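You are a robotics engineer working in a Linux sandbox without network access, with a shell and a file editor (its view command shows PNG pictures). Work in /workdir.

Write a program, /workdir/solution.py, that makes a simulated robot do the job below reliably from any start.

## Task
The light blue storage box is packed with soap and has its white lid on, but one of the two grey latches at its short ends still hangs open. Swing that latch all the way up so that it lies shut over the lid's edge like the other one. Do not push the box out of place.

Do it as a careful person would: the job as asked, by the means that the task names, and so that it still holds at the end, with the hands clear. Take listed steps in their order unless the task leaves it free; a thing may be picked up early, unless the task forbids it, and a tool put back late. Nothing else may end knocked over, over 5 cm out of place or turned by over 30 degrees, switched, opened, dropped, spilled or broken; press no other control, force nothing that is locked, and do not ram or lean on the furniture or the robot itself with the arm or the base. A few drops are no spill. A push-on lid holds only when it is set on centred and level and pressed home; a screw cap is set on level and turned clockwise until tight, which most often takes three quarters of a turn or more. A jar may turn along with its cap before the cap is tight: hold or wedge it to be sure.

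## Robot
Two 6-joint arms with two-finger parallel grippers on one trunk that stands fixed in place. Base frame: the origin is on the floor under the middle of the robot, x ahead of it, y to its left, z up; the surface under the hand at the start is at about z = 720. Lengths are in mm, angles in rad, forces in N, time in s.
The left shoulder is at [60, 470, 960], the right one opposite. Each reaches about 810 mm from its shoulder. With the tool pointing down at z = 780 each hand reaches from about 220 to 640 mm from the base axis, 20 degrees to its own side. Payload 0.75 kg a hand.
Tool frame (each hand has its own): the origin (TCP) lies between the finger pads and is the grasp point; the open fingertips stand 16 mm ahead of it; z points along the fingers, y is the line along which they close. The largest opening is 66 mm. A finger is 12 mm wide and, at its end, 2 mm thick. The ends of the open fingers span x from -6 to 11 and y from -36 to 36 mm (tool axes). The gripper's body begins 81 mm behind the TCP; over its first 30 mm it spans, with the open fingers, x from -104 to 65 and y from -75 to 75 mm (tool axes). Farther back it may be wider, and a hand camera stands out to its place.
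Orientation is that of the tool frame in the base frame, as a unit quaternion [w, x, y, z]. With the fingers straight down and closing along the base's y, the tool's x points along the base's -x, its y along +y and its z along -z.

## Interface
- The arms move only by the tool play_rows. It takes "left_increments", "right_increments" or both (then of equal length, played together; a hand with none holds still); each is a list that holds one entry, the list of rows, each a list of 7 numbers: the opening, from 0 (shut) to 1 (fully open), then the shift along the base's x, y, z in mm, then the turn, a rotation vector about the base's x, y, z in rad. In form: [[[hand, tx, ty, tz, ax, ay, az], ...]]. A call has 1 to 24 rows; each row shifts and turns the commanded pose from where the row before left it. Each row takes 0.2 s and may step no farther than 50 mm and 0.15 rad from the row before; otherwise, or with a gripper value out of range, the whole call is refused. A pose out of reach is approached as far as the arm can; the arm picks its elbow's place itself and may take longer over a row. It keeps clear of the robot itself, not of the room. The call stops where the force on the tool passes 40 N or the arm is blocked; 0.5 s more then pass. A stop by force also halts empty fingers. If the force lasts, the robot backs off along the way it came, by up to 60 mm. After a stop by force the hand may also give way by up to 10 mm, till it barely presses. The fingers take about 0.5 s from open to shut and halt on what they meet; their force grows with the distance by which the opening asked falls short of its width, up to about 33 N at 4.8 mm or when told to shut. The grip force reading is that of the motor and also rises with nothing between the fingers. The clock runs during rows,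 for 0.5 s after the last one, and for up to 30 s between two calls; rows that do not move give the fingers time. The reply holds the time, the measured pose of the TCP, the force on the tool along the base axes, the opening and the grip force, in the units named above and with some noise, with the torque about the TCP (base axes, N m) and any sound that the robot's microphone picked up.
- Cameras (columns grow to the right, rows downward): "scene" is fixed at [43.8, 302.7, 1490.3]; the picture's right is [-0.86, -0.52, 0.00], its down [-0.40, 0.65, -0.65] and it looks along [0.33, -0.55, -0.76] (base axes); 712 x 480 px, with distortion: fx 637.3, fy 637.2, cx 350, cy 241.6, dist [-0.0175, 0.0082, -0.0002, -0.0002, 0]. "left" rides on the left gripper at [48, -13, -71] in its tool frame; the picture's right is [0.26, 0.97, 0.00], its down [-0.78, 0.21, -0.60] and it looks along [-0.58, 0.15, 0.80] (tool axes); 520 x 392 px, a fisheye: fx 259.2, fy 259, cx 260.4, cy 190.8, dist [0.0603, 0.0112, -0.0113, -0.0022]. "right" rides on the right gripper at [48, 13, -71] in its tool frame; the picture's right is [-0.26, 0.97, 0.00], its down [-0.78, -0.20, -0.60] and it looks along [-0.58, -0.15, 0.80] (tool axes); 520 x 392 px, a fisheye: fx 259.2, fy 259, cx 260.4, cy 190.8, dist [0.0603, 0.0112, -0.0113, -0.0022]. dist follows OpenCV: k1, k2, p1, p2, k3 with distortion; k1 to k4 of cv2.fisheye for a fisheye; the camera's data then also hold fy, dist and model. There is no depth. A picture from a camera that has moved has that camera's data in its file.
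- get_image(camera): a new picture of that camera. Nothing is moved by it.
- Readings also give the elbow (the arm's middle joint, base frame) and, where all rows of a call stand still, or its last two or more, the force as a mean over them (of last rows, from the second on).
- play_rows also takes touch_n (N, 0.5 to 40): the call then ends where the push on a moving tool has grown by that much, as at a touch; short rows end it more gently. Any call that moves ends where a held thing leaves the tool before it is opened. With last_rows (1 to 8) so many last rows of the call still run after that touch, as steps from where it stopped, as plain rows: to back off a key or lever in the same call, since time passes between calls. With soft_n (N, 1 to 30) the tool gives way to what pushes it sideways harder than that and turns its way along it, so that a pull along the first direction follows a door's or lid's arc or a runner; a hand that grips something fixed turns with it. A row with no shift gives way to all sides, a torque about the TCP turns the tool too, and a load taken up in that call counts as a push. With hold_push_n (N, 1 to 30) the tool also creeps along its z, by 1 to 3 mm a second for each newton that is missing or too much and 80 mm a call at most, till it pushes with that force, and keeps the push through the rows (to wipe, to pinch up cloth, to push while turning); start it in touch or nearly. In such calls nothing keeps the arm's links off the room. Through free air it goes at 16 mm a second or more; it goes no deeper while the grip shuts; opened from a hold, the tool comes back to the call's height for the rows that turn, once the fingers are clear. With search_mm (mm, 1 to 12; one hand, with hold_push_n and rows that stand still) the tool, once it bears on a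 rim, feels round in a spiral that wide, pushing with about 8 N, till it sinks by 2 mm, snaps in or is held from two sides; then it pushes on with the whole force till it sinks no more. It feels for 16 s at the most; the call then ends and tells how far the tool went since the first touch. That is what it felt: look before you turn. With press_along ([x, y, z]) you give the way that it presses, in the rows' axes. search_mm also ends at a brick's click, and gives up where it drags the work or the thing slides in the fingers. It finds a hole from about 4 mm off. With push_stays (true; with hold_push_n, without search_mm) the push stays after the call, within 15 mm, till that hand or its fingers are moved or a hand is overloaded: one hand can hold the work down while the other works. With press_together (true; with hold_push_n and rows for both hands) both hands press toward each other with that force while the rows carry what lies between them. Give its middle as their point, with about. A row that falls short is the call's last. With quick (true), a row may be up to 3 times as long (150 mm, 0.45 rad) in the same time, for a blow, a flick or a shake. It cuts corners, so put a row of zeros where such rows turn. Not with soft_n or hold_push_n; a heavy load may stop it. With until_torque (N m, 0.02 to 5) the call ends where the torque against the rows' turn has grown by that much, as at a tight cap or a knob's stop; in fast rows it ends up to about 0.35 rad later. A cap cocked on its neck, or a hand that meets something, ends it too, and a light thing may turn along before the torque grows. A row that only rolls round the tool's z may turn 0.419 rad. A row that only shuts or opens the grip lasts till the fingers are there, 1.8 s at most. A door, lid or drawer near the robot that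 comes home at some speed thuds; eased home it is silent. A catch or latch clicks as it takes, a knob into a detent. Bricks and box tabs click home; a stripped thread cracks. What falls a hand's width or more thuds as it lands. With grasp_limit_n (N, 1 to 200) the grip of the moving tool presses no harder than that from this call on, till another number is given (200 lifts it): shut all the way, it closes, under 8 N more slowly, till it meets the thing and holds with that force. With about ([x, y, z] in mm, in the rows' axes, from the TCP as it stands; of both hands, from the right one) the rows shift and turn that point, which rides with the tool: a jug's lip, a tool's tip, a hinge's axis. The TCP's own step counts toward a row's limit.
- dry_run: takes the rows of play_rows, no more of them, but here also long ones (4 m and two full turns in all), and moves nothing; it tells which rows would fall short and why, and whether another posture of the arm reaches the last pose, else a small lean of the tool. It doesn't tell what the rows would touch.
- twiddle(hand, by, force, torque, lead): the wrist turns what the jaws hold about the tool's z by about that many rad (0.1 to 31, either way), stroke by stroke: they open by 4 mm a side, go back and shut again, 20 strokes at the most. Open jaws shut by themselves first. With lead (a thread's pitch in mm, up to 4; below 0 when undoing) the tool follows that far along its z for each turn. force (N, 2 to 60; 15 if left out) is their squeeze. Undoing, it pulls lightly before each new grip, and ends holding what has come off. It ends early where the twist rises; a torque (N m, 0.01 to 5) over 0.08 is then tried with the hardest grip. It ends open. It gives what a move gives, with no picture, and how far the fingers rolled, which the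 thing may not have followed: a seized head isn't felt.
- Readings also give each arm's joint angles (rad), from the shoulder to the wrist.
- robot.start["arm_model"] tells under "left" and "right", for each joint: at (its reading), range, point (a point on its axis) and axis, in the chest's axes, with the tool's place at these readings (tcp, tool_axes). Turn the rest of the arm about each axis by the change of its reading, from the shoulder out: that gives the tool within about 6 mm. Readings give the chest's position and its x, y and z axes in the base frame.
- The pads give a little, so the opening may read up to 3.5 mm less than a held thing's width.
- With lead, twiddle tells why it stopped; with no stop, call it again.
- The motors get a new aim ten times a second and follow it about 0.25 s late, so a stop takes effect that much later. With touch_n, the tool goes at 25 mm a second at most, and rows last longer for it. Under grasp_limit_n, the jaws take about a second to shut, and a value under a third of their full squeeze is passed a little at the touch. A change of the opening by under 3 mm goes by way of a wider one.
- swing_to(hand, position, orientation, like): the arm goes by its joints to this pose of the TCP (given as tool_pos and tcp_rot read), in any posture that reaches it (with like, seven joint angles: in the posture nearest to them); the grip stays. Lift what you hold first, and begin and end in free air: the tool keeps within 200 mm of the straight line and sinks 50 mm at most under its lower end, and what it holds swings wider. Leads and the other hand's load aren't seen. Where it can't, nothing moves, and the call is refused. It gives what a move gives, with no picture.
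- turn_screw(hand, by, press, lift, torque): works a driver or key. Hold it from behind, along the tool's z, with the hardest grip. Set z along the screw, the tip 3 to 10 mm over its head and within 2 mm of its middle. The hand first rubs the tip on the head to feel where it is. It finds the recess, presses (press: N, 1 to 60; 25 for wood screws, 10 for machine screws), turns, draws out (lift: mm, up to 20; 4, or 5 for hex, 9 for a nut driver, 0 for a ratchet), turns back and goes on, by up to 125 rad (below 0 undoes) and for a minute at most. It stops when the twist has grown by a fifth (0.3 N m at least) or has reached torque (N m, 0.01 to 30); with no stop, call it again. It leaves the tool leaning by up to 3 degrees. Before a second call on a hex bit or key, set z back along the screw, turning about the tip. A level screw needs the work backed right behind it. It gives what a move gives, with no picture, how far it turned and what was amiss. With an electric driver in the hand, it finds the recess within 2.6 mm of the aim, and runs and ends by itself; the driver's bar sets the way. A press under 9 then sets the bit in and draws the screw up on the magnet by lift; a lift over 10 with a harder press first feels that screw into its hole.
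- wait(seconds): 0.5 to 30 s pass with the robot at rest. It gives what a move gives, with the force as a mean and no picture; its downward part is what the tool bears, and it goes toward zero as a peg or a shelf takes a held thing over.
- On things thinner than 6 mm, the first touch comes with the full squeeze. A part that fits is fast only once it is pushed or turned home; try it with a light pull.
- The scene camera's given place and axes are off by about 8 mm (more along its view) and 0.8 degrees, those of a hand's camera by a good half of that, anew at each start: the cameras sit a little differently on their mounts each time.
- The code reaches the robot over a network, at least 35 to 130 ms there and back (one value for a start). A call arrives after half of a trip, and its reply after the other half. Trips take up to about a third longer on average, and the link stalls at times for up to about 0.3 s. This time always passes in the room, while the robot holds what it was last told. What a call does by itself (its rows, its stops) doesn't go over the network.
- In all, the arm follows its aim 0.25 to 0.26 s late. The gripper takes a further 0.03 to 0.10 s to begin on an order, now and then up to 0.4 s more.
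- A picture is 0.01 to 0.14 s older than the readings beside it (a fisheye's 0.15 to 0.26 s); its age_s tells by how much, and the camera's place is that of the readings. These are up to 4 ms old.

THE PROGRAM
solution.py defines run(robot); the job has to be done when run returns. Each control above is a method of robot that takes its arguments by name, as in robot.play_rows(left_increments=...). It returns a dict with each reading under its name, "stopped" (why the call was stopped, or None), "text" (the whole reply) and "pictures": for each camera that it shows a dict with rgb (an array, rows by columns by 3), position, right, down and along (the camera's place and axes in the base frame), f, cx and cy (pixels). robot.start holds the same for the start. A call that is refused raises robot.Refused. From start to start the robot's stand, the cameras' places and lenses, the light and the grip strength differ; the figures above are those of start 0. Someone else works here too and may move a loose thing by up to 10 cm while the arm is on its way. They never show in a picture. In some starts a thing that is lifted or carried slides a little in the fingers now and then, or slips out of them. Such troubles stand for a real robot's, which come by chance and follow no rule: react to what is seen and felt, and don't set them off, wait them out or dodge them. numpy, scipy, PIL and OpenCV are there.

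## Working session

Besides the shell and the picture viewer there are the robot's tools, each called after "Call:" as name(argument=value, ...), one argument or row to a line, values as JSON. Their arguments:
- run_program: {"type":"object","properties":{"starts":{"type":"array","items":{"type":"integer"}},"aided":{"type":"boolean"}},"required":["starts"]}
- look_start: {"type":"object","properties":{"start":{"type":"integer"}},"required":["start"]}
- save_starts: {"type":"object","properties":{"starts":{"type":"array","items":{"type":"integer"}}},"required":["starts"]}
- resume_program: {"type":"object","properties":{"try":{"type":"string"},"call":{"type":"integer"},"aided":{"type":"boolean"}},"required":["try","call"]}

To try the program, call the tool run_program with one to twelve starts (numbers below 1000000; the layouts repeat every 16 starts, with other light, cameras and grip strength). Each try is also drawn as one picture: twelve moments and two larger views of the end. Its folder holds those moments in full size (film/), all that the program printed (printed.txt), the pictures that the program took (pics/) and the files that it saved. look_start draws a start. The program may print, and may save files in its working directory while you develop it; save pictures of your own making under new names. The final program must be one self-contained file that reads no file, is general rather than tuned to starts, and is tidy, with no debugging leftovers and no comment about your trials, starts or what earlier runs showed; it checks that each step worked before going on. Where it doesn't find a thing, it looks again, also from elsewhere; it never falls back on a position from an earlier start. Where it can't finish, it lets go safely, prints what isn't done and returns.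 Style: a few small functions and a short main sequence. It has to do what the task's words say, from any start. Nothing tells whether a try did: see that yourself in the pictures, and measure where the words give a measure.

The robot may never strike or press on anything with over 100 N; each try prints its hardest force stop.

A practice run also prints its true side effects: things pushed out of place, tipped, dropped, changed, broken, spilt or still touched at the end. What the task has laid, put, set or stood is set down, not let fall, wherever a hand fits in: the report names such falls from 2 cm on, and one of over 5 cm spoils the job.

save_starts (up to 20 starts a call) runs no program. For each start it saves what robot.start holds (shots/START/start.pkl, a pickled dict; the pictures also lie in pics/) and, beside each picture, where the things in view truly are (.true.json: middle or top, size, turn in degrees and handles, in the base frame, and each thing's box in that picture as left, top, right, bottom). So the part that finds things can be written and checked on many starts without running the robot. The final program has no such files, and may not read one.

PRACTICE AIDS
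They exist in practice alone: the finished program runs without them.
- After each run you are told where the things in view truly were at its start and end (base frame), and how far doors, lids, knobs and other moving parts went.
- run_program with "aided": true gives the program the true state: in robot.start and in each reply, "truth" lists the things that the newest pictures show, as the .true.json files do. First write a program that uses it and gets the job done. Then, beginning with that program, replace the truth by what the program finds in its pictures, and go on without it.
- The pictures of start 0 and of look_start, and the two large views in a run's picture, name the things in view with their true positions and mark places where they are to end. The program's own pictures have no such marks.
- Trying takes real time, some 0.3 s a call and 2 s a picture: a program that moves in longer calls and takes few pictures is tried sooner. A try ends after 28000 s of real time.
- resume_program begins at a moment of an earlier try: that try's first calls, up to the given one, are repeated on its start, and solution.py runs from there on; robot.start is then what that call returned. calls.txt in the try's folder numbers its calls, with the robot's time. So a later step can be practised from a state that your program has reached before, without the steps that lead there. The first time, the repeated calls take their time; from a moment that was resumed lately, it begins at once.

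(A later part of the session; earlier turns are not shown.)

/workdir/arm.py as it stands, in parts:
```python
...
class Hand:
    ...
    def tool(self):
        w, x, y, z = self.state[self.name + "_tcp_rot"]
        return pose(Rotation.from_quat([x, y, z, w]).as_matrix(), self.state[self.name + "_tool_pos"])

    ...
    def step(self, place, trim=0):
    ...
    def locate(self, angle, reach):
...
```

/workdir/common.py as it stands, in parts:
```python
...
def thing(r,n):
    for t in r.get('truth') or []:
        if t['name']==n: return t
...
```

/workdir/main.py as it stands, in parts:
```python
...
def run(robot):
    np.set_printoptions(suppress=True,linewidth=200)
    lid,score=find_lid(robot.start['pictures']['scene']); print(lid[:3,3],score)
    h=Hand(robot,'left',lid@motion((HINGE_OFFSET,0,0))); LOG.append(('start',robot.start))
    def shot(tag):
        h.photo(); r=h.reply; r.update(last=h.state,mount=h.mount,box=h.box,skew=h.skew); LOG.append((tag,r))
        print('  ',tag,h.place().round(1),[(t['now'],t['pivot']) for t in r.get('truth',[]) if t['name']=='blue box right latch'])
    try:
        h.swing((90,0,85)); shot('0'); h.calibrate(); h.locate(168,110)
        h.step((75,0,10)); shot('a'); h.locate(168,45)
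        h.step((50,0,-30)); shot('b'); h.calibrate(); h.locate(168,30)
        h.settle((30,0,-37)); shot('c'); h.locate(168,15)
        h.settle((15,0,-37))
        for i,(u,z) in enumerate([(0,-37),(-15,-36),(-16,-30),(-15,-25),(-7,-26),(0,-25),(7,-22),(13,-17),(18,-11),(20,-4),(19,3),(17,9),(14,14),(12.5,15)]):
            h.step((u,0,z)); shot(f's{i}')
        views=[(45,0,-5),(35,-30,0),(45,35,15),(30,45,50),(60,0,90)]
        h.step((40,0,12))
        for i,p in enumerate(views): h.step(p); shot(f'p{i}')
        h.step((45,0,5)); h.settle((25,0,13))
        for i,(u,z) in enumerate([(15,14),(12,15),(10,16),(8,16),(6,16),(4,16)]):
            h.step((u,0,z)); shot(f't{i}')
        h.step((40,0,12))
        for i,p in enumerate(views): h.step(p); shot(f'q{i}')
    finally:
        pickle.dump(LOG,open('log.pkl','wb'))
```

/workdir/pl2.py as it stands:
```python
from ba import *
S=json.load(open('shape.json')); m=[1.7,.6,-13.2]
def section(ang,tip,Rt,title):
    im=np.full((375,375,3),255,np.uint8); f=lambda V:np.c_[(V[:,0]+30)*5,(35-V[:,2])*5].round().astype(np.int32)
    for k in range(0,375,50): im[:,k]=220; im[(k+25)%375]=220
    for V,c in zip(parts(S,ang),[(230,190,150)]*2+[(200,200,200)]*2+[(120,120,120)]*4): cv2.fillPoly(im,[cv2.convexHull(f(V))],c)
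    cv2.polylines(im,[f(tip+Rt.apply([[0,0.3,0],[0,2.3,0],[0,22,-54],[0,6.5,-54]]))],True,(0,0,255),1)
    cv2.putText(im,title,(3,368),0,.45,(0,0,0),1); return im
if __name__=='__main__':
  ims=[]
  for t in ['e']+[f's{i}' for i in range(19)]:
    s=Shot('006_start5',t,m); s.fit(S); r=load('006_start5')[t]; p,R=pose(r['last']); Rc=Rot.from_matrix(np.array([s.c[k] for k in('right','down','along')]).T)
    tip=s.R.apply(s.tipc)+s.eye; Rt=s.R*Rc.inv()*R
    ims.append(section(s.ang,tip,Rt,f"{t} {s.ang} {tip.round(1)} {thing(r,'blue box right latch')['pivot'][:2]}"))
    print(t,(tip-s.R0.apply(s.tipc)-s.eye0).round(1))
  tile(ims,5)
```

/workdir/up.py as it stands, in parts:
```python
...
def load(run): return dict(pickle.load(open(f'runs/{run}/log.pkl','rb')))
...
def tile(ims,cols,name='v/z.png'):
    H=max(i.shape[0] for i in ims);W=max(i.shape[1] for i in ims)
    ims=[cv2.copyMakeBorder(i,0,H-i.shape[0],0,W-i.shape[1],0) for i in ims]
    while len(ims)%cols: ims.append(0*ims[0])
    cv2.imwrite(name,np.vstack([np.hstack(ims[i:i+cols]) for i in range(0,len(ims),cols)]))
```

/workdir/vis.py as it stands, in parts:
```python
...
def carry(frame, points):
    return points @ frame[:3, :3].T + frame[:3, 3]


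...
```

```bash
cd /workdir && for s in 0 4 8; do echo == $s; grep -v '^  *[pq][0-9]' runs/014_start$s/printed.txt | sed 's/ None False//; s/gap \[[^]]*\] //' | awk '/^ +[st][0-9]/{printf " => %s", $0; next}{printf "\n%s",$0}' | tr -s ' ' | head -32; done
cat > pl3.py <<'E'
import sys; from solution import *; from up import load,tile; from common import thing
from pl2 import section
np.set_printoptions(suppress=True,linewidth=200)
ims=[]
for run in sys.argv[2:]:
  L=load(run)
  class R: start=L['start']
  for t in sys.argv[1].split(','):
    r=L[t]; h=Hand(R,'left',r['box']); h.skew=r['skew']; h.mount=r['mount']; h.state=r['last']; h.pictures.append(r['pictures']['left']); l=thing(r,'blue box right latch')
    print(run,t,end=' '); tool=inv(h.locate(l['now'],15))@h.mount; tip=carry(tool,h.tip)
    ims.append(section(l['now'],tip,Rotation.from_matrix(tool[:3,:3]),f"{t} {l['now']} {tip.round(1)} {l['pivot'][1:]}"))
tile(ims,5)
E
python3 pl3.py s7,s9,s10,s13,t4 014_start0 014_start4 014_start8
```

```text
== 0

[ 386. -172. 846.] 0.6499633
 0 [91.1 -0.4 69.6] [(168.0, [330.0, -27.0, 846.0])]
fingers [ 46.8 -7.2 -70.5] 0.8003434
locate [95.5 7.5 61.2] change [ 4.4 7.9 -8.4] q 0.86
step (75, 0, 10) miss [1.2 0.9 1. ] lag [ 2.8 -1. -15.2 6.4 -4.1 -0.4] [-4.2, 9.5, 8.5]
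 a [75.8 1. 10.6] [(168.0, [330.0, -27.0, 846.0])]
locate [75.3 2. 9.7] change [-0.5 1.1 -0.9] q 0.84
step (50, 0, -30) miss [-0.6 0. -0.8] lag [ 4.8 -8.2 -7.1 8.4 -4.7 -6. ] [-2.9, 8.3, 9.5]
 b [ 48.8 0.2 -30.6] [(168.0, [330.0, -27.0, 846.0])]
fingers [ 46.8 -7.2 -70.6] 0.7481106
locate [ 48.2 -0.6 -31.3] change [-0.5 -0.8 -0.7] q 0.8
step (30, 0, -37) miss [ 0.3 0.2 -0.4] lag [ 2.9 -3.7 -11.8 4.2 2.2 -1.2] [-5.2, 9.8, 8.7]
 c [ 29.9 0.3 -37.6] [(168.0, [330.0, -27.0, 846.0])]
locate [ 30.1 -0.6 -37.6] change [ 0.2 -0.9 -0. ] q 0.74
step (15, 0, -37) miss [ 0.1 -0.3 -0. ] lag [ 2.3 -2.6 -11.7 0.4 0.5 4.6] [-5.9, 10.5, 7.4]
step (0, 0, -37) miss [ 1.8 -0.3 -0.1] lag [ 1.9 -0.7 -18.5 -1.7 5.5 5. ] [-4.6, 10.8, 8.1] => s0 [ 1.3 -0.3 -37. ] [(168.0, [330.0, -27.0, 846.0])]
step (-15, 0, -36) miss [ 0.9 -0.2 -0.6] lag [ 0.7 -3.1 -14.7 -4.8 4.2 7.7] [-6.1, 11.5, 7.7] => s1 [-14.6 -0.2 -36.7] [(168.0, [330.0, -27.0, 846.0])]
step (-16, 0, -30) miss [ 0.1 -0.5 -1.3] lag [ -0.8 -41.5 -2.8 -5.1 -4.5 2.4] [4.4, -7.5, -13.4] => s2 [-15.9 -0.5 -31. ] [(168.0, [330.0, -27.0, 846.0])]
step (-15, 0, -25) miss [ 1.2 -0.4 -3. ] lag [ -0.2 -44.9 0.4 -4.8 -0.8 0. ] [6.4, -10.6, -13.8] => s3 [-13.5 -0.4 -28. ] [(166.6, [330.0, -27.0, 846.0])]
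step (-7, 0, -26) miss [ 1. 0.3 -2.8] lag [ 0.5 -45.7 2. 3.1 -8.4 -4.6] [5.0, -10.8, -13.0] => s4 [ -5.5 0.4 -28.7] [(156.3, [330.0, -27.0, 846.0])]
step (0, 0, -25) miss [ 1.1 0.7 -3.8] lag [ 4.2 -47.6 2.7 12.2 -8.9 -10.9] [6.8, -12.0, -14.8] => s5 [ 1.5 0.6 -28.6] [(143.0, [330.0, -27.0, 846.0])]
step (7, 0, -22) miss [ 1.1 0.5 -5.2] lag [ 3.4 -49.3 3.8 10. -12.9 -10.2] [5.2, -11.0, -14.7] => s6 [ 8.6 0.5 -27. ] [(128.9, [330.0, -27.0, 846.0])]
step (13, 0, -17) miss [ 1.1 0.2 -6.7] lag [ 5. -52.3 4.9 14.1 -14. -12.3] [5.8, -11.3, -15.9] => s7 [ 15.1 0.3 -23.3] [(114.0, [330.0, -27.0, 846.0])]
step (18, 0, -11) miss [-0. 0.1 -4.2] lag [ 5.4 -50.1 5.9 11. -9.3 -8.9] [4.9, -10.5, -13.9] => s8 [ 17.3 0.3 -11.9] [(82.3, [330.0, -27.0, 846.0])]
step (20, 0, -4) miss [-0.8 0. -1.4] lag [ 4.1 -47. 6.5 9.4 3. -4.8] [4.8, -9.7, -14.4] => s9 [19.3 0.1 -5.2] [(66.3, [330.0, -27.0, 846.0])]
step (19, 0, 3) miss [-0.2 -0.4 -1.5] lag [ 4.9 -41.8 4.6 9.5 -7.3 -2.2] [4.7, -7.6, -13.0] => s10 [19. -0.2 1.6] [(50.5, [330.0, -27.0, 846.0])]
step (17, 0, 9) miss [ 0.6 -0.7 -1.8] lag [ 6.3 -40.2 -11.3 10.4 -7.5 -2.1] [-2.2, 3.8, -10.4] => s11 [16.8 -0.8 8.3] [(34.8, [330.0, -27.0, 846.0])]
step (14, 0, 14) miss [-0.2 -0.6 -1.9] lag [ 5.1 -45.8 -9.9 7. 2.9 -1.7] [-1.2, 4.0, -12.0] => s12 [13.5 -0.5 12.5] [(16.0, [330.0, -27.0, 846.0])]
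step (12.5, 0, 15) miss [ 0.9 -0.6 -2.4] lag [ 4.8 -45.5 -12.2 6.5 4.4 -0.2] [-3.5, 7.3, -9.9] => s13 [13.3 -0.6 12.6] [(15.9, [330.0, -27.0, 846.0])]
step (40, 0, 12) miss [-1.2 -0.7 2.7] lag [ 2.7 -39.7 6.4 10.3 -8.3 -7.7] [4.8, -10.8, -11.6]
step (45, 0, -5) miss [-0. 0.2 0.5] lag [ 1.9 -2.7 2.8 1.5 -6.1 -0.5] [4.3, -3.3, 4.4]
== 4

[ 510. -192. 846.] 0.7599753
 0 [90.3 0.7 75.2] [(168.0, [430.0, -27.0, 846.0])]
fingers [ 54.1 -14.8 -69.2] 0.90911907
locate [63.7 20.5 73.3] change [-26.7 19.8 -1.9] q 0.85
step (75, 0, 10) miss [ 0. 2. -0.7] lag [-3.3 -4.7 3.2 7.7 -5.6 -5. ] [2.5, -3.3, 6.4]
 a [75.5 1.8 8.3] [(168.0, [430.0, -27.0, 846.0])]
locate [76.9 5.1 9.9] change [1.4 3.3 1.6] q 0.82
step (50, 0, -30) miss [1.8 0.5 0. ] lag [ 5.1 0.8 -16.1 11.6 -9. -6.8] [-6.2, 7.4, 8.5]
 b [ 51.3 0.4 -30.4] [(168.0, [430.0, -27.0, 846.0])]
fingers [ 53.9 -14.8 -68.9] 0.8050986
locate [ 50.3 -1.4 -31.1] change [-1. -1.8 -0.8] q 0.79
step (30, 0, -37) miss [ 1.2 -0.2 -0.3] lag [ 6.7 -1.8 -14.3 12.9 2.9 -6.2] [-8.2, 8.7, 7.0]
 c [ 30.7 -0.2 -37.5] [(168.0, [430.0, -27.0, 846.0])]
locate [ 31.2 -1.5 -37.7] change [ 0.5 -1.2 -0.3] q 0.74
step (15, 0, -37) miss [ 1.1 -0.1 -1.7] lag [ 6.8 -7.3 -12.5 12.8 8.9 -5. ] [-8.3, 10.0, 7.3]
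step (15, 0, -37) miss [ 1. 0.1 -4.1] lag [ 3.2 -48.3 -6.9 3.3 -1.6 -1.9] [0.7, 0.8, -10.5]
step (15, 0, -37) miss [ 0.6 0.2 -2.7] lag [ -1.3 -48.4 -6.6 -3.2 -10.5 3.2] [-1.0, 0.8, -7.4]
step (15, 0, -37) miss [-0.2 0.5 -1.2] lag [ -1.7 -49.4 -5.5 -2.8 -5.5 1.8] [0.0, 1.2, -8.0]
step (0, 0, -37) miss [ 0.3 1.2 -0.3] lag [ -0.3 -2.8 -14.3 -4.9 3.9 8.1] [-9.0, 10.9, 7.6] => s0 [ -0.1 1.1 -37.3] [(168.0, [430.0, -27.0, 846.0])]
step (-15, 0, -36) miss [-0. 1.1 -0.8] lag [ -0.8 -4.3 -12.6 -9.4 3. 8.4] [-9.4, 9.9, 7.4] => s1 [-15.6 1.1 -36.9] [(168.0, [430.0, -27.0, 846.0])]
step (-16, 0, -30) miss [ 0.4 0.7 -5.3] lag [ -3.4 -50.1 5.9 -2. -3. 0.4] [8.3, -9.5, -12.7] => s2 [-15.4 0.6 -35.1] [(168.0, [430.0, -27.0, 846.0])]
step (-15, 0, -25) miss [ 0. 0.3 -4.5] lag [ -1.7 -48.6 6.6 -0.2 -8.5 -3.8] [8.8, -10.4, -12.8] => s3 [-14.7 0.4 -29.5] [(168.0, [430.0, -27.0, 846.0])]
step (-7, 0, -26) miss [ 0.6 -0.8 -4.3] lag [ -0.2 -47.7 6.9 7.8 -16.1 -9.1] [10.1, -12.6, -10.5] => s4 [ -6. -1. -30.] [(168.0, [430.0, -27.0, 846.0])]
step (0, 0, -25) miss [ 0.6 0.1 -5.1] lag [ -1.3 -49.3 6.3 4.3 -14.4 -6.6] [9.9, -10.7, -10.9] => s5 [ 0.8 0.1 -29.9] [(168.0, [430.0, -27.0, 846.0])]
step (7, 0, -22) miss [ 0.1 -0.3 -4.1] lag [ -2.5 -47.9 6.7 0.8 -15. -4.6] [8.9, -11.2, -10.7] => s6 [ 7.3 -0.3 -26. ] [(168.0, [430.0, -27.0, 846.0])]
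step (13, 0, -17) miss [-0.1 -0. -5.4] lag [ -3.3 -50.2 8.6 -1.9 -18.1 -5.9] [9.3, -10.5, -12.3] => s7 [ 13.2 0.1 -22.2] [(162.3, [430.0, -27.0, 846.0])]
step (18, 0, -11) miss [ 0.8 -0.1 -7.2] lag [ -2.8 -52.5 6.4 -1.9 -16.4 -4. ] [10.1, -11.2, -12.4] => s8 [ 19.1 -0. -17.9] [(143.8, [430.0, -27.0, 846.0])]
step (20, 0, -4) miss [ 2.5 0.3 -10.4] lag [ -1.2 -58.2 0.8 -4.9 -2.5 6.3] [8.0, -8.4, -16.0] => s9 [ 22.7 0.2 -13.6] [(130.6, [430.0, -27.0, 846.0])]
step (19, 0, 3) miss [ 3.7 -0.5 -16.3] lag [ 0.9 -65.4 -11.9 -7.4 -6.8 5.7] [-3.7, 6.2, -15.2] => s10 [ 22.4 -0.7 -13. ] [(127.3, [431.0, -27.0, 846.0])]
step (17, 0, 9) miss [ 3.5 -0.3 -18.1] lag [ 2.9 -67.9 -10. 0.2 -10.3 4.1] [-4.6, 6.5, -14.9] => s11 [19.6 -0.3 -4.8] [(107.1, [433.0, -33.0, 846.0])]
step (14, 0, 14) miss [ 0.6 -1.4 -6.7] lag [ 6.3 -51.7 -9.1 7.9 -2.1 -1.8] [-5.6, 7.6, -9.4] => s12 [14.2 -1.3 9. ] [(74.9, [437.0, -37.0, 846.0])]
== 8

[ 454. -196. 846.] 0.5759413
 0 [91.2 0.4 65.1] [(168.0, [380.0, -27.0, 846.0])]
fingers [ 57.1 -20. -74.5] 0.774681
locate [65.6 22.1 61.8] change [-25.7 21.7 -3.3] q 0.85
step (75, 0, 10) miss [0.9 0.8 0.9] lag [ -4.9 3.5 -1.4 -5.2 -12.7 -4.6] [1.6, -3.0, 6.4]
 a [76.2 0.7 9. ] [(168.0, [380.0, -27.0, 846.0])]
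locate [77.1 2.7 9.2] change [0.9 2. 0.1] q 0.84
step (50, 0, -30) miss [0.2 0.7 0.7] lag [ 0.7 -0.7 -12.5 -0.2 -8.7 -5.6] [-4.9, 6.1, 8.2]
 b [ 49.4 0.4 -28.7] [(168.0, [380.0, -27.0, 846.0])]
fingers [ 57.1 -20. -74.5] 0.68525124
locate [ 49.3 -0.5 -29.5] change [-0.2 -0.9 -0.9] q 0.81
step (30, 0, -37) miss [0.2 0.4 0.1] lag [ -0.1 -3.8 -12.8 -4.5 5.3 3.4] [-5.5, 8.9, 6.9]
 c [ 29.7 0.9 -37.9] [(168.0, [380.0, -27.0, 846.0])]
locate [ 29.5 -0.1 -38.2] change [-0.1 -1. -0.3] q 0.79
step (15, 0, -37) miss [ 0.6 0.4 -0.5] lag [ 2.1 -2.8 -13.4 -1.6 1.9 1.9] [-6.6, 9.3, 7.3]
step (0, 0, -37) miss [ 0.2 -0.3 -0.1] lag [ 4.5 -2.5 -11.6 6.9 -0.1 -2.5] [-6.1, 9.1, 7.1] => s0 [ -0.3 0.4 -37.3] [(168.0, [380.0, -27.0, 846.0])]
step (-15, 0, -36) miss [ 0.7 0.3 -0.8] lag [ 3.6 -2.3 -12.9 7.7 -1.3 -0.9] [-6.4, 10.0, 6.8] => s1 [-15.1 0.7 -37. ] [(168.0, [380.0, -27.0, 846.0])]
step (-16, 0, -30) miss [ 0.5 0.5 -4.3] lag [ -0.7 -49.3 4. -0.8 1.3 -1.9] [7.0, -9.1, -12.1] => s2 [-15.4 0.5 -33.8] [(168.0, [380.0, -27.0, 846.0])]
step (-15, 0, -25) miss [ 0.6 0.7 -3.5] lag [ -2.9 -46.8 2.3 -5.1 0.6 -1.9] [6.6, -9.3, -12.7] => s3 [-14.2 0.7 -28.3] [(168.0, [380.0, -27.0, 846.0])]
step (-7, 0, -26) miss [ 0.5 1.4 -3.3] lag [ -5.1 -48.4 3.5 -4.7 -5.2 -4. ] [6.3, -10.8, -10.5] => s4 [ -6.2 1.3 -29. ] [(168.0, [380.0, -27.0, 846.0])]
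step (0, 0, -25) miss [ 0.4 0.9 -3. ] lag [ -4.5 -48.1 3.5 -6. -4.6 -5.1] [7.3, -10.3, -10.8] => s5 [ 0.7 0.7 -27.9] [(168.0, [380.0, -27.0, 846.0])]
step (7, 0, -22) miss [-0.1 0.3 -2.5] lag [ -4.4 -47.5 4.7 -7.3 -6.2 -1.4] [6.6, -10.5, -10.8] => s6 [ 7.3 0.4 -24.4] [(168.0, [380.0, -27.0, 846.0])]
step (13, 0, -17) miss [ 1.2 0.5 -4.3] lag [ -3.6 -48.2 1.5 -4.5 -7.9 -1.4] [7.8, -10.2, -12.9] => s7 [ 14.5 0.5 -21. ] [(153.9, [380.0, -27.0, 846.0])]
step (18, 0, -11) miss [ 1.2 0.3 -6.4] lag [ -3.5 -54.1 2.6 -6.6 -0.7 -0.5] [6.7, -9.4, -12.6] => s8 [ 19.6 0.2 -17.2] [(139.0, [380.0, -27.0, 846.0])]
step (20, 0, -4) miss [ 2.4 0.1 -9.5] lag [ -2.2 -54.8 0.9 -6.8 -5.2 8.6] [4.6, -7.1, -16.0] => s9 [ 22.5 0.2 -13. ] [(126.8, [380.0, -27.0, 846.0])]
step (19, 0, 3) miss [ 4. 0.2 -15. ] lag [ -0.6 -64.3 -11.1 -6.4 -2.8 7. ] [-0.5, 2.7, -17.3] => s10 [ 22.6 -0. -11. ] [(122.0, [381.0, -28.0, 846.0])]
step (17, 0, 9) miss [ 2. -1. -9.4] lag [ 1.1 -54.6 -13.9 -9. -2. 9.5] [-2.6, 7.2, -9.9] => s11 [18.4 -1. 2.9] [(89.4, [385.0, -34.0, 846.0])]
step (14, 0, 14) miss [ 0.8 -0.6 -3.9] lag [ 3.3 -46.4 -12.3 0.5 -0.4 3.1] [-4.7, 7.6, -9.5] => s12 [13.8 -0.5 13.6] [(64.0, [386.0, -36.0, 846.0])]
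step (12.5, 0, 15) miss [ 0.4 -0.6 -0.5] lag [ 3.1 -25.6 -12.4 2.2 -0.1 -1.6] [-4.6, 9.4, -2.9] => s13 [12.7 -0.6 14.7] [(60.8, [386.0, -36.0, 846.0])]
step (40, 0, 12) miss [-0. 0.8 -0.3] lag [ -5.7 -42.4 4. -6.4 -12.9 -2.7] [6.6, -10.0, -10.9]
step (45, 0, -5) miss [ 1.4 0.3 -0.6] lag [-5. -1.6 -2.7 -6.5 -5.9 1.7] [1.0, -2.8, 6.0]
014_start0 s7 locate [ 14.6  -0.3 -23.7] change [-0.5 -0.6 -0.4] q 0.71
014_start0 s9 locate [19.2 -0.5 -5.4] change [-0.1 -0.6 -0.1] q 0.76
014_start0 s10 locate [18.5 -1.   1.9] change [-0.5 -0.8  0.3] q 0.75
014_start0 s13 locate [13.2 -1.5 12.6] change [-0.1 -0.9 -0. ] q 0.77
014_start0 t4 locate [13.2 -0.9 12.9] change [ 3.5 -0.4  0.2] q 0.77
014_start4 s7 locate [ 13.1  -2.4 -22.6] change [-0.1 -2.4 -0.4] q 0.7
014_start4 s9 locate [ 22.4  -1.3 -14.1] change [-0.4 -1.5 -0.4] q 0.74
014_start4 s10 locate [ 22.4  -2.4 -13.5] change [ 0.  -1.8 -0.5] q 0.72
014_start4 s13 locate [25.7 -2.5 10.6] change [12.  -1.3 -0.6] q 0.77
014_start4 t4 locate [17.5 -1.1 21.7] change [13.  -1.3 -0.4] q 0.7
014_start8 s7 locate [ 14.4  -0.1 -21.4] change [-0.1 -0.6 -0.4] q 0.77
014_start8 s9 locate [ 22.9  -0.  -13. ] change [ 0.4 -0.3 -0. ] q 0.78
014_start8 s10 locate [ 24.   -0.1 -11.1] change [ 1.4 -0.  -0.2] q 0.78
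014_start8 s13 locate [23.8 -0.2 14.5] change [11.1  0.4 -0.3] q 0.8
014_start8 t4 locate [16.8  0.3 22.1] change [10.9  0.1 -0.4] q 0.79
```

View /workdir/v/z.png

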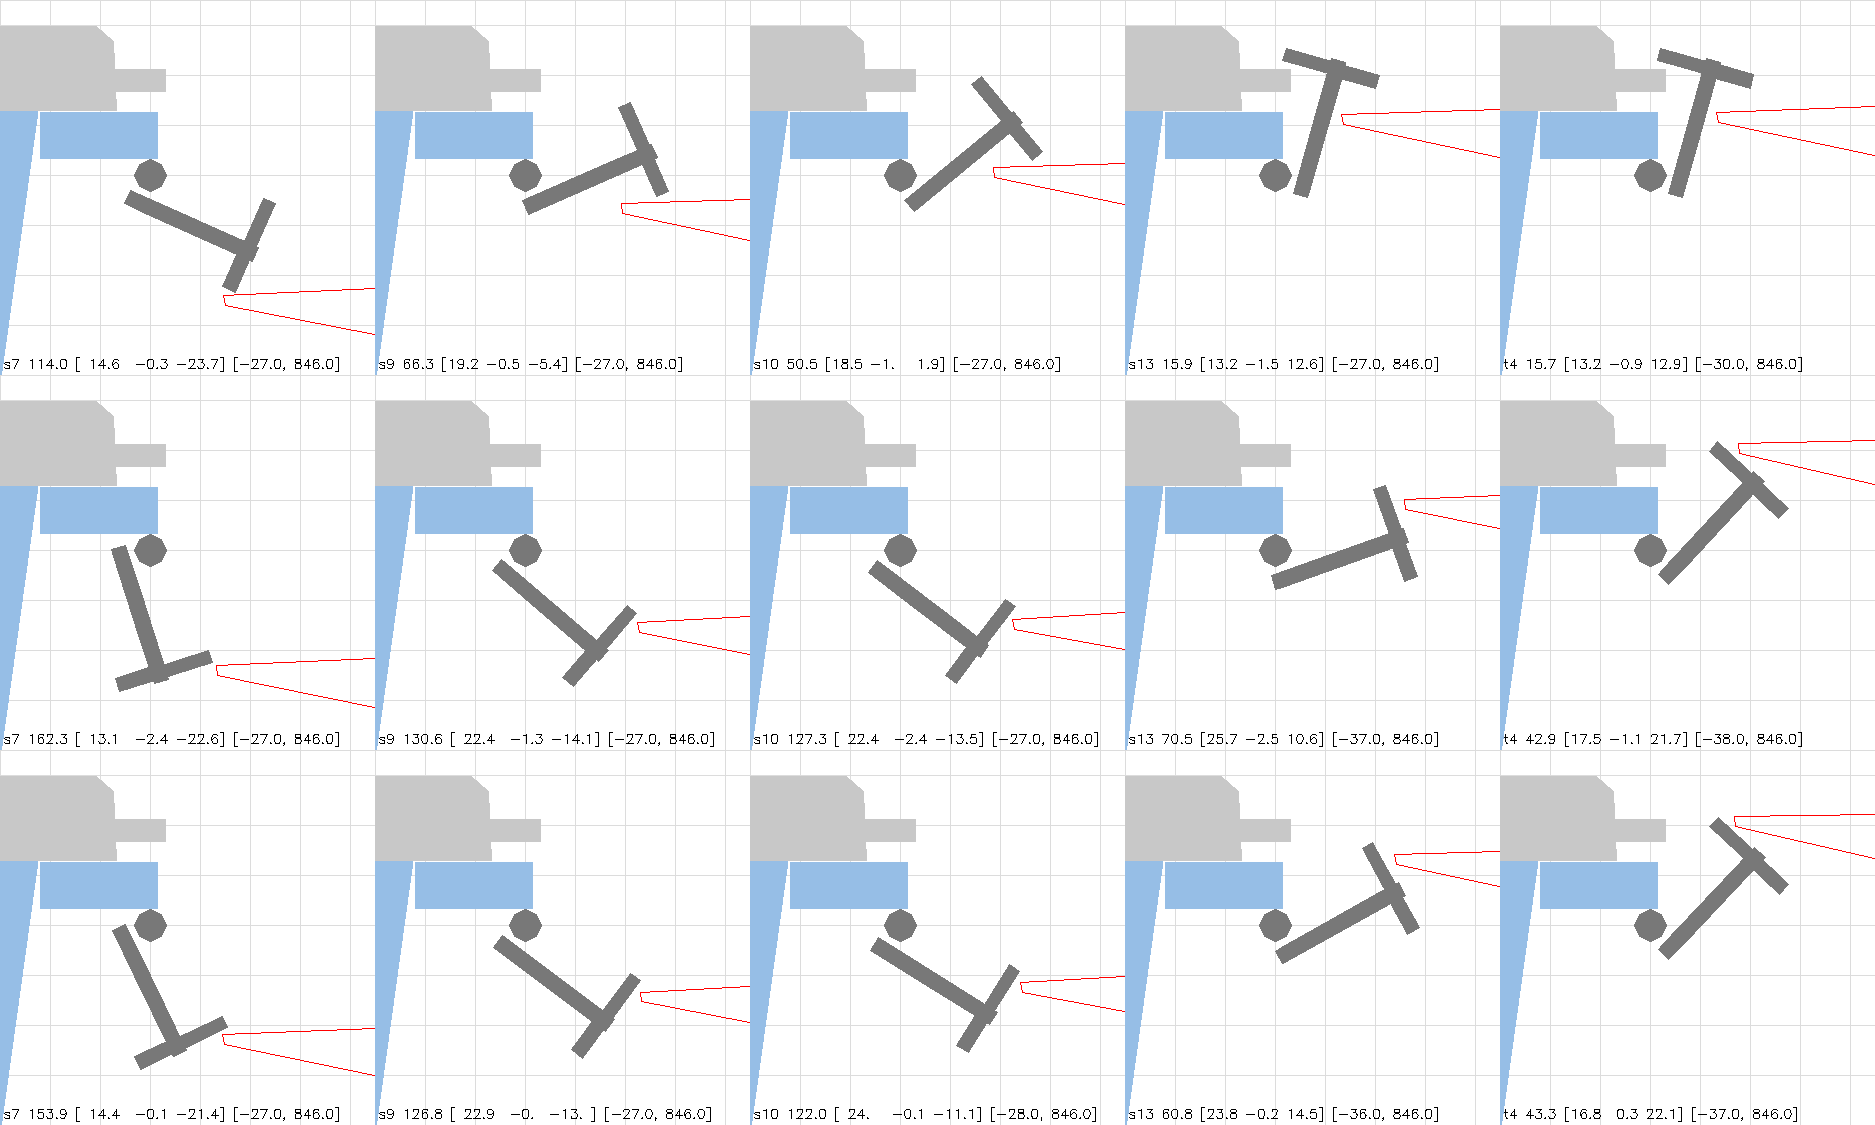

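```bash
cd /workdir && sed -i 's/^SAG = .*/SAG = np.array([0, -24, -4, 0, -4, 0]) \/ 1000/; s/^PLAY = .*/PLAY = np.array([2.5, 22, 8, 2, 4, 3]) \/ 1000/' arm.py && python3 - <<'E'
s=open('main.py').read()
s=s.replace("[(0,-37),(-15,-36),(-16,-30),(-15,-25),(-7,-26),(0,-25),(7,-22),(13,-17),(18,-11),(20,-4),(19,3),(17,9),(14,14),(12.5,15)]","[(0,-37),(-18,-36),(-18,-28),(-18,-21),(-9,-22),(-2,-21),(5,-18),(11,-14),(16,-9),(19,-3),(20,3),(19,9),(17,14),(14.5,17)]")
s=s.replace("[(15,14),(12,15),(10,16),(8,16),(6,16),(4,16)]","[(16,14),(15,20),(14,25),(12,25),(10,25),(8,25),(6,25)]")
s=s.replace("h.step((40,0,12))","h.step((20,0,11)); h.step((40,0,8))")
open('main.py','w').write(s)
E
cat vis.py arm.py main.py > solution.py
cat > show.sh <<'E'
for r in "$@"; do echo == $r; sed 's/ None False//; s/gap \[[^]]*\] //; s/lag \[[^]]*\] //' runs/$r/printed.txt | awk '/^ +[stpq][0-9]/{printf " => %s", $0; next}{printf "\n%s",$0}' | tr -s ' ' | grep -E '=> ([st][0-9]|[pq]0)'; done
E
```

```text
(no output)
```

Call:
run_program(
  starts=[0,4,8],
  aided=true,
)

```text
start 0: the program ran to its end; ended at 92 s after 112 calls; force stops 0; side effects: none; picture: runs/015_start0/film.png
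truly, at the start (base frame, mm): blue box right latch middle [331.0, -29.0, 831.0], turned to 168.0 degrees (shut 0.0, open 168.0); box lid middle [397.0, -170.0, 870.0], turned 115.0 degrees; lid carry handle middle [420.0, -159.0, 877.0], turned to -0.0 degrees (shut 0.0, open 90.0); storage box middle [397.0, -170.0, 795.0], turned 115.0 degrees; blue box left latch middle [466.0, -318.0, 860.0], turned to 0.0 degrees (shut 0.0, open 168.0); clear plastic bag middle [557.0, 178.0, 755.0]; soap pack middle [545.0, 5.0, 740.0], turned 80.0 degrees; bare soap bar middle [589.0, 166.0, 764.0], turned 160.0 degrees; bare soap bar middle [589.0, 165.0, 735.0], turned 159.0 degrees; soap pack middle [595.0, -53.0, 770.0], turned 68.0 degrees; soap pack middle [579.0, -142.0, 772.0], turned 160.0 degrees; soap pack middle [615.0, 39.0, 734.0], turned 96.0 degrees; soap pack middle [555.0, -125.0, 737.0], turned 91.0 degrees; soap pack middle [300.0, 400.0, 736.0], turned 90.0 degrees; soap pack middle [571.0, -266.0, 742.0], turned 103.0 degrees; soap pack middle [624.0, -95.0, 734.0], turned 94.0 degrees
truly, at the end (base frame, mm): blue box right latch middle [329.0, -23.0, 860.0], turned to -0.0 degrees (shut 0.0, open 168.0); box lid middle [399.0, -173.0, 870.0], turned 115.0 degrees; lid carry handle middle [421.0, -162.0, 877.0], turned to -0.0 degrees (shut 0.0, open 90.0); storage box middle [398.0, -171.0, 795.0], turned 115.0 degrees; blue box left latch middle [467.0, -319.0, 860.0], turned to 0.7 degrees (shut 0.0, open 168.0); soap pack middle [545.0, 5.0, 740.0], turned 80.0 degrees; soap pack middle [595.0, -53.0, 770.0], turned 68.0 degrees; clear plastic bag middle [557.0, 178.0, 755.0]; soap pack middle [579.0, -142.0, 772.0], turned 160.0 degrees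; bare soap bar middle [589.0, 166.0, 764.0], turned 160.0 degrees; soap pack middle [555.0, -125.0, 737.0], turned 91.0 degrees; soap pack middle [615.0, 39.0, 734.0], turned 96.0 degrees; bare soap bar middle [589.0, 165.0, 735.0], turned 159.0 degrees; soap pack middle [571.0, -266.0, 742.0], turned 103.0 degrees; soap pack middle [624.0, -95.0, 734.0], turned 94.0 degrees; soap pack middle [300.0, 400.0, 736.0], turned 90.0 degrees
truly, parts that move: blue box right latch turns from 0 (shut) to 168 (open) degrees: 168 at the start, -0 to 168 on the way, -0 at the end; lid carry handle turns from 0 (shut) to 90 (open) degrees: -0 at the start, -0 to -0 on the way, -0 at the end; blue box left latch turns from 0 (shut) to 168 (open) degrees: 0 at the start, 0 to 0.7 on the way, 0.7 at the end
p (15, 0, 20) miss [ 0.4  0.4 -3.5] gap [  0. -20.   2.  -0.  13.   3.] lag [ -0.2 -50.2   0.7   0.4  -5.7  -2.8] [4.8, -7.1, -14.4] None False
   t1 [15.4  0.4 16.7] [(15.5, [330.0, -27.0, 846.0])]
step (14, 0, 25) miss [ 1.9  0.2 -8.2] gap [ -0. -18.  -1.  -0.   9.  -4.] lag [ -0.8 -56.4  -8.8  -1.6  -9.2  -6.1] [1.5, -2.7, -17.2] None False
   t2 [15.8  0.3 16.9] [(15.5, [330.0, -27.0, 846.0])]
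step (12, 0, 25) miss [ 1.6  0.3 -5.9] gap [ 0. -7. -9.  1. -4. -3.] lag [ -0.9 -52.4 -14.8  -1.8 -13.9  -3.9] [-3.1, 5.5, -13.4] None False
   t3 [13.2  0.4 19.7] [(8.1, [330.0, -27.0, 846.0])]
step (10, 0, 25) miss [ 2.1  0.1 -3.9] gap [-1. -3. -9. -2. -1. -2.] lag [ -0.2 -48.3 -17.9   0.   -7.7  -4.4] [-5.2, 7.8, -11.2] None False
   t4 [11.8  0.1 21.6] [(5.1, [331.0, -27.0, 847.0])]
step (8, 0, 25) miss [ 3.1 -0.1 -3.7] gap [ -0.   0. -13.  -2.   5.  -0.] lag [  1.  -21.8 -21.4   0.6  -3.1  -2.9] [-7.9, 14.0, -0.1] None False
   t5 [10.8 -0.2 21.3] [(-0.0, [331.0, -27.0, 846.0])]
step (6, 0, 25) miss [ 3. -0. -4.] gap [  2.   3. -16.   2.   1.  -3.] lag [  2.4  -3.3 -21.    3.2  -2.7  -5.5] [-9.0, 17.0, 6.5] None False
   t6 [ 8.6 -0.  21. ] [(-0.0, [331.0, -28.0, 846.0])]
step (20, 0, 11) miss [-0.6  0.1 -0.6] gap [ -2.  17.  44.  -0. -74.  -7.] lag [ -0.3  -3.2   6.8   3.8 -12.  -11. ] [1.6, -5.1, 5.6] None False
step (40, 0, 8) miss [-1.3  0.1  3.6] gap [ -2. -23.  80.   3. -60. -11.] lag [ -1.  -39.5   7.4   4.4 -16.2  -5.7] [5.9, -11.4, -10.9] None False
step (45, 0, -5) miss [ 0.5 -0.9 -1.5] gap [ -0.  45.  16.   4. -60.  -7.] lag [-1.4 -6.5  3.1 -5.8 -2.4  0.9] [1.7, -3.9, 3.3] None False
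   q0 [46.  -0.5 -7. ] [(-0.0, [331.0, -28.0, 846.0])]
step (35, -30, 0) miss [-2.7 -0.6  2.9] gap [ -95.   -7.  -43. -108.   47.   38.] lag [  1.1 -44.1  -6.6   1.5   4.5   0.8] [-4.5, 4.1, -7.0] None False
   q1 [ 31.9 -30.7   3.5] [(-0.0, [331.0, -28.0, 846.0])]
step (45, 35, 15) miss [-2.2 -1.7  2.8] gap [194. -79.  95. 218.  11. -93.] lag [  5.7 -43.3   7.8   3.6  -2.2  -9.2] [5.5, -9.1, -12.6] None False
   q2 [43.6 34.2 18.1] [(-0.0, [331.0, -28.0, 846.0])]
step (30, 45, 50) miss [-2.5  0.6  0.2] gap [ 30. -88. -41.  35. 131. -18.] lag [  1.7 -45.4  -9.4   3.4   0.3  -4.2] [-0.2, 3.3, -12.1] None False
   q3 [27.  45.8 51. ] [(-0.0, [331.0, -28.0, 846.0])]
step (60, 0, 90) miss [-3.7  0.1  4.8] gap [-131. -191.  144. -160.   57.   79.] lag [ -2.5 -45.7   8.7  -0.9   6.2   4.8] [6.1, -12.2, -9.9] None False
   q4 [56.8  0.1 94.4] [(-0.0, [331.0, -28.0, 846.0])]

start 4: the program ran to its end; ended at 102 s after 114 calls; force stops 0; side effects: none; picture: runs/015_start4/film.png
truly, at the start (base frame, mm): blue box right latch middle [431.0, -29.0, 831.0], turned to 168.0 degrees (shut 0.0, open 168.0); box lid middle [497.0, -170.0, 870.0], turned 115.0 degrees; lid carry handle middle [520.0, -159.0, 877.0], turned to -0.0 degrees (shut 0.0, open 90.0); storage box middle [497.0, -170.0, 795.0], turned 115.0 degrees; blue box left latch middle [566.0, -318.0, 860.0], turned to 0.0 degrees (shut 0.0, open 168.0); soap pack middle [400.0, 400.0, 736.0], turned 90.0 degrees; soap pack middle [645.0, 5.0, 740.0], turned 80.0 degrees; clear plastic bag middle [657.0, 178.0, 755.0]; bare soap bar middle [689.0, 166.0, 764.0], turned 160.0 degrees; bare soap bar middle [689.0, 165.0, 735.0], turned 159.0 degrees; soap pack middle [695.0, -53.0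, 770.0], turned 67.0 degrees; soap pack middle [715.0, 39.0, 734.0], turned 96.0 degrees; soap pack middle [679.0, -142.0, 772.0], turned 160.0 degrees
truly, at the end (base frame, mm): blue box right latch middle [430.0, -24.0, 860.0], turned to 0.0 degrees (shut 0.0, open 168.0); box lid middle [500.0, -174.0, 870.0], turned 115.0 degrees; lid carry handle middle [522.0, -163.0, 877.0], turned to -0.0 degrees (shut 0.0, open 90.0); storage box middle [499.0, -172.0, 795.0], turned 115.0 degrees; soap pack middle [645.0, 5.0, 740.0], turned 80.0 degrees; blue box left latch middle [567.0, -321.0, 860.0], turned to 0.6 degrees (shut 0.0, open 168.0); clear plastic bag middle [657.0, 178.0, 755.0]; soap pack middle [695.0, -53.0, 770.0], turned 67.0 degrees; bare soap bar middle [689.0, 166.0, 764.0], turned 160.0 degrees; soap pack middle [655.0, -125.0, 737.0], turned 91.0 degrees; soap pack middle [679.0, -142.0, 772.0], turned 160.0 degrees; soap pack middle [715.0, 39.0, 734.0], turned 96.0 degrees; bare soap bar middle [689.0, 165.0, 735.0], turned 159.0 degrees; soap pack middle [400.0, 400.0, 736.0], turned 90.0 degrees
truly, parts that move: blue box right latch turns from 0 (shut) to 168 (open) degrees: 168 at the start, -0 to 168 on the way, 0 at the end; lid carry handle turns from 0 (shut) to 90 (open) degrees: -0 at the start, -0 to -0 on the way, -0 at the end; blue box left latch turns from 0 (shut) to 168 (open) degrees: 0 at the start, 0 to 0.6 on the way, 0.6 at the end
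p (15, 0, 20) miss [ 0.6 -0.9 -2.7] gap [  2. -18.   3.   1.  14.   2.] lag [  2.4 -47.2   3.6   0.5  -8.8   0.1] [10.0, -9.9, -12.7] None False
   t1 [15.8 -0.8 17.4] [(15.4, [432.0, -29.0, 846.0])]
step (14, 0, 25) miss [ 1.7 -0.6 -7.5] gap [  1. -12.  -3.  -4.   4.   5.] lag [  1.1 -55.5 -13.8  -6.9  -6.    6.7] [-3.0, 5.7, -12.1] None False
   t2 [15.1 -1.  17.7] [(15.0, [432.0, -29.0, 846.0])]
step (12, 0, 25) miss [ 1.7 -0.3 -5.1] gap [ 2. -5. -7. -2. -7.  3.] lag [  4.1 -50.2 -14.1   8.6 -14.5  -2.9] [-4.9, 6.0, -11.1] None False
   t3 [12.6 -0.1 21. ] [(7.7, [432.0, -29.0, 847.0])]
step (10, 0, 25) miss [ 2.1 -0.1 -3.4] gap [ 2. -1. -7.  6. -2. -2.] lag [  3.9 -31.9 -17.4   7.7  -9.7  -4.7] [-8.4, 10.1, -2.6] None False
   t4 [11.9  0.1 21.9] [(5.6, [432.0, -29.0, 847.0])]
step (8, 0, 25) miss [ 0.9 -0.3 -3.2] gap [  3.   3. -14.   5.   1.  -1.] lag [  3.6  -5.4 -13.1   6.   -4.6  -1.4] [-8.6, 8.9, 7.3] None False
   t5 [ 8.7 -0.2 21.8] [(-0.0, [432.0, -29.0, 846.0])]
step (6, 0, 25) miss [ 1.8 -0.4 -3.1] gap [ 2. -0. -9.  4.  2.  1.] lag [  3.9 -25.3 -16.6   5.5  -4.5  -2. ] [-12.7, 13.4, -0.7] None False
   t6 [ 7.6 -0.5 21.9] [(-0.0, [433.0, -29.0, 846.0])]
step (20, 0, 11) miss [ 0.6  0.3 -1.5] gap [ -8.   7.  53.  13. -68. -28.] lag [ -2.8  -2.2   3.    2.5 -12.7  -6.5] [2.2, -3.0, 6.4] None False
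step (40, 0, 8) miss [-0.5 -1.1  1.1] gap [-14. -29.  83.   2. -59. -21.] lag [  0.1 -46.5   7.5   5.2 -10.9 -10.2] [8.7, -11.0, -9.1] None False
step (45, 0, -5) miss [ 0.6  0.1 -1.5] gap [ -1.  29.  18.  13. -44. -27.] lag [-1.3 -3.7  2.6 -0.8 -8.2 -3.3] [3.1, -2.9, 5.2] None False
   q0 [46.1  0.4 -7.5] [(0.0, [432.0, -29.0, 846.0])]
step (35, -30, 0) miss [ 0.2  1.1 -1.8] gap [ -69.   14.  -76. -100.   40.   63.] lag [ -3.3  -3.7 -13.   -1.1  -1.3  -1.3] [-10.3, 8.1, 5.5] None False
   q1 [ 34.4 -30.   -1.6] [(0.0, [432.0, -29.0, 846.0])]
step (45, 35, 15) miss [-1.8 -0.8  2.1] gap [ 144. -103.  153.  195.  -11. -124.] lag [  4.8 -46.8   7.5   9.1  -5.   -6. ] [11.0, -8.9, -11.7] None False
   q2 [43.5 34.4 17. ] [(0.0, [432.0, -29.0, 846.0])]
step (30, 45, 50) miss [-2.3 -2.4 -1.4] gap [ 37. -75. -33.  27. 112.  20.] lag [  4.2 -48.9  -8.8  -3.   -0.2   2. ] [-1.3, 1.4, -10.8] None False
   q3 [27.2 42.6 49.2] [(0.0, [432.0, -29.0, 846.0])]
step (60, 0, 90) miss [-2.4  0.6  1.5] gap [-126. -159.  107. -194.   31.  126.] lag [ -3.2 -48.    4.5  -0.1   6.2   2.8] [10.0, -10.0, -9.5] None False
   q4 [58.7 -0.8 91.5] [(0.0, [432.0, -29.0, 846.0])]

start 8: the program ran to its end; ended at 98 s after 112 calls; force stops 0; side effects: none; picture: runs/015_start8/film.png
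truly, at the start (base frame, mm): blue box right latch middle [381.0, -29.0, 831.0], turned to 168.0 degrees (shut 0.0, open 168.0); box lid middle [447.0, -170.0, 870.0], turned 115.0 degrees; lid carry handle middle [470.0, -159.0, 877.0], turned to -0.0 degrees (shut 0.0, open 90.0); storage box middle [447.0, -170.0, 795.0], turned 115.0 degrees; blue box left latch middle [516.0, -318.0, 860.0], turned to 0.0 degrees (shut 0.0, open 168.0); soap pack middle [629.0, -142.0, 772.0], turned 160.0 degrees; soap pack middle [605.0, -125.0, 737.0], turned 91.0 degrees; soap pack middle [645.0, -53.0, 770.0], turned 67.0 degrees; soap pack middle [595.0, 5.0, 740.0], turned 80.0 degrees; soap pack middle [621.0, -267.0, 742.0], turned 103.0 degrees
truly, at the end (base frame, mm): blue box right latch middle [380.0, -23.0, 860.0], turned to -0.0 degrees (shut 0.0, open 168.0); box lid middle [449.0, -172.0, 870.0], turned 115.0 degrees; lid carry handle middle [471.0, -161.0, 877.0], turned to -0.0 degrees (shut 0.0, open 90.0); storage box middle [448.0, -171.0, 795.0], turned 115.0 degrees; blue box left latch middle [516.0, -319.0, 860.0], turned to 0.3 degrees (shut 0.0, open 168.0); soap pack middle [595.0, 5.0, 740.0], turned 80.0 degrees; clear plastic bag middle [607.0, 178.0, 755.0]; soap pack middle [645.0, -53.0, 770.0], turned 67.0 degrees; bare soap bar middle [639.0, 166.0, 764.0], turned 160.0 degrees; soap pack middle [605.0, -125.0, 737.0], turned 91.0 degrees; soap pack middle [629.0, -142.0, 772.0], turned 160.0 degrees; soap pack middle [665.0, 39.0, 734.0], turned 96.0 degrees; bare soap bar middle [639.0, 165.0, 735.0], turned 159.0 degrees; soap pack middle [674.0, -95.0, 734.0], turned 94.0 degrees; soap pack middle [350.0, 400.0, 736.0], turned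 90.0 degrees; soap pack middle [621.0, -267.0, 742.0], turned 103.0 degrees
truly, parts that move: blue box right latch turns from 0 (shut) to 168 (open) degrees: 168 at the start, -0 to 168 on the way, -0 at the end; lid carry handle turns from 0 (shut) to 90 (open) degrees: -0 at the start, -0 to -0 on the way, -0 at the end; blue box left latch turns from 0 (shut) to 168 (open) degrees: 0 at the start, 0 to 0.3 on the way, 0.3 at the end
27.0, 846.0])]
step (15, 0, 20) miss [ 0.5  0.3 -3.2] gap [ -2. -17.   0.  -7.  16.   5.] lag [ -2.  -50.   -3.1  -2.3  -3.7   2.2] [2.8, -4.6, -13.9] None False
   t1 [15.6  0.3 16.9] [(15.9, [380.0, -27.0, 846.0])]
step (14, 0, 25) miss [ 1.8  0.2 -8.1] gap [  1. -15.  -1.   4.   6.   0.] lag [  0.9 -57.   -9.1   2.3  -6.1   0.2] [0.6, 0.2, -15.7] None False
   t2 [15.7  0.2 17. ] [(15.8, [380.0, -27.0, 846.0])]
step (12, 0, 25) miss [ 1.5  0.2 -5.7] gap [ 1. -7. -9.  2. -4.  0.] lag [  0.6 -51.5 -14.5   1.4 -14.9   1.3] [-3.0, 5.3, -13.4] None False
   t3 [13.   0.1 19.7] [(7.5, [380.0, -27.0, 846.0])]
step (10, 0, 25) miss [ 1.1  0.1 -3.2] gap [ 1. -2. -8.  1. -5.  1.] lag [  0.6 -42.  -14.2   1.9 -14.9   0.2] [-5.5, 8.9, -9.0] None False
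   t4 [10.9  0.  21.9] [(-0.0, [381.0, -27.0, 846.0])]
step (8, 0, 25) miss [ 1.8 -0.4 -3.3] gap [ 1.  2. -9. -0. -4. -1.] lag [  1.9 -11.7 -16.4   1.9 -12.1   0.8] [-9.3, 13.9, 2.5] None False
   t5 [ 9.6 -0.4 21.8] [(-0.0, [381.0, -27.0, 846.0])]
step (6, 0, 25) miss [ 2.1 -0.6 -3.7] gap [  3.   2. -11.   4.  -1.  -1.] lag [  3.3  -9.3 -18.1  -0.5  -5.1   0.2] [-9.7, 15.9, 4.9] None False
   t6 [ 7.6 -0.7 21.3] [(-0.0, [382.0, -28.0, 846.0])]
step (20, 0, 11) miss [ 0.7 -0.5 -1.2] gap [ -6.  10.  50.   3. -66. -16.] lag [-0.5 -4.8  2.   4.7 -2.2  0.2] [1.0, -3.0, 6.4] None False
step (40, 0, 8) miss [ 0.3 -0.2  4.1] gap [ -9. -28.  78.   0. -49.  -8.] lag [ -0.4 -36.7   1.    5.3 -11.6  -9. ] [5.6, -9.3, -8.8] None False
step (45, 0, -5) miss [ 0.7  0.5 -0.3] gap [ -1.  44.  11.  10. -50. -20.] lag [-0.9 -2.5  1.1  2.2 -3.3 -1.8] [2.3, -3.8, 5.9] None False
   q0 [46.3  0.7 -6. ] [(-0.0, [382.0, -28.0, 846.0])]
step (35, -30, 0) miss [0.5 0.6 0.3] gap [-81.   5. -64. -99.  50.  51.] lag [ -2.3   1.2 -15.   -1.3  -1.2   0.4] [-8.2, 7.4, 5.9] None False
   q1 [ 35.2 -31.    0.3] [(-0.0, [382.0, -28.0, 846.0])]
step (45, 35, 15) miss [-2.  -1.2  4.5] gap [ 169.  -88.  123.  206.   -9. -107.] lag [  4.1 -40.8   5.7   3.4  -6.2  -5.3] [6.9, -7.8, -11.6] None False
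   q2 [43.6 34.  19.3] [(-0.0, [382.0, -28.0, 846.0])]
step (30, 45, 50) miss [-2.8 -1.6  2. ] gap [ 35. -79. -38.  28. 124.   9.] lag [  4.6 -44.   -9.5   1.1   4.9  -1.8] [-0.2, 2.1, -10.7] None False
   q3 [27.  43.4 52.6] [(-0.0, [382.0, -28.0, 846.0])]
step (60, 0, 90) miss [-2.2 -0.3  5. ] gap [-131. -170.  118. -180.   54.  104.] lag [  0.7 -39.7   5.9   9.   -1.2  -9.3] [8.2, -9.4, -8.4] None False
   q4 [58.2 -0.5 94.9] [(-0.0, [382.0, -28.0, 846.0])]
```

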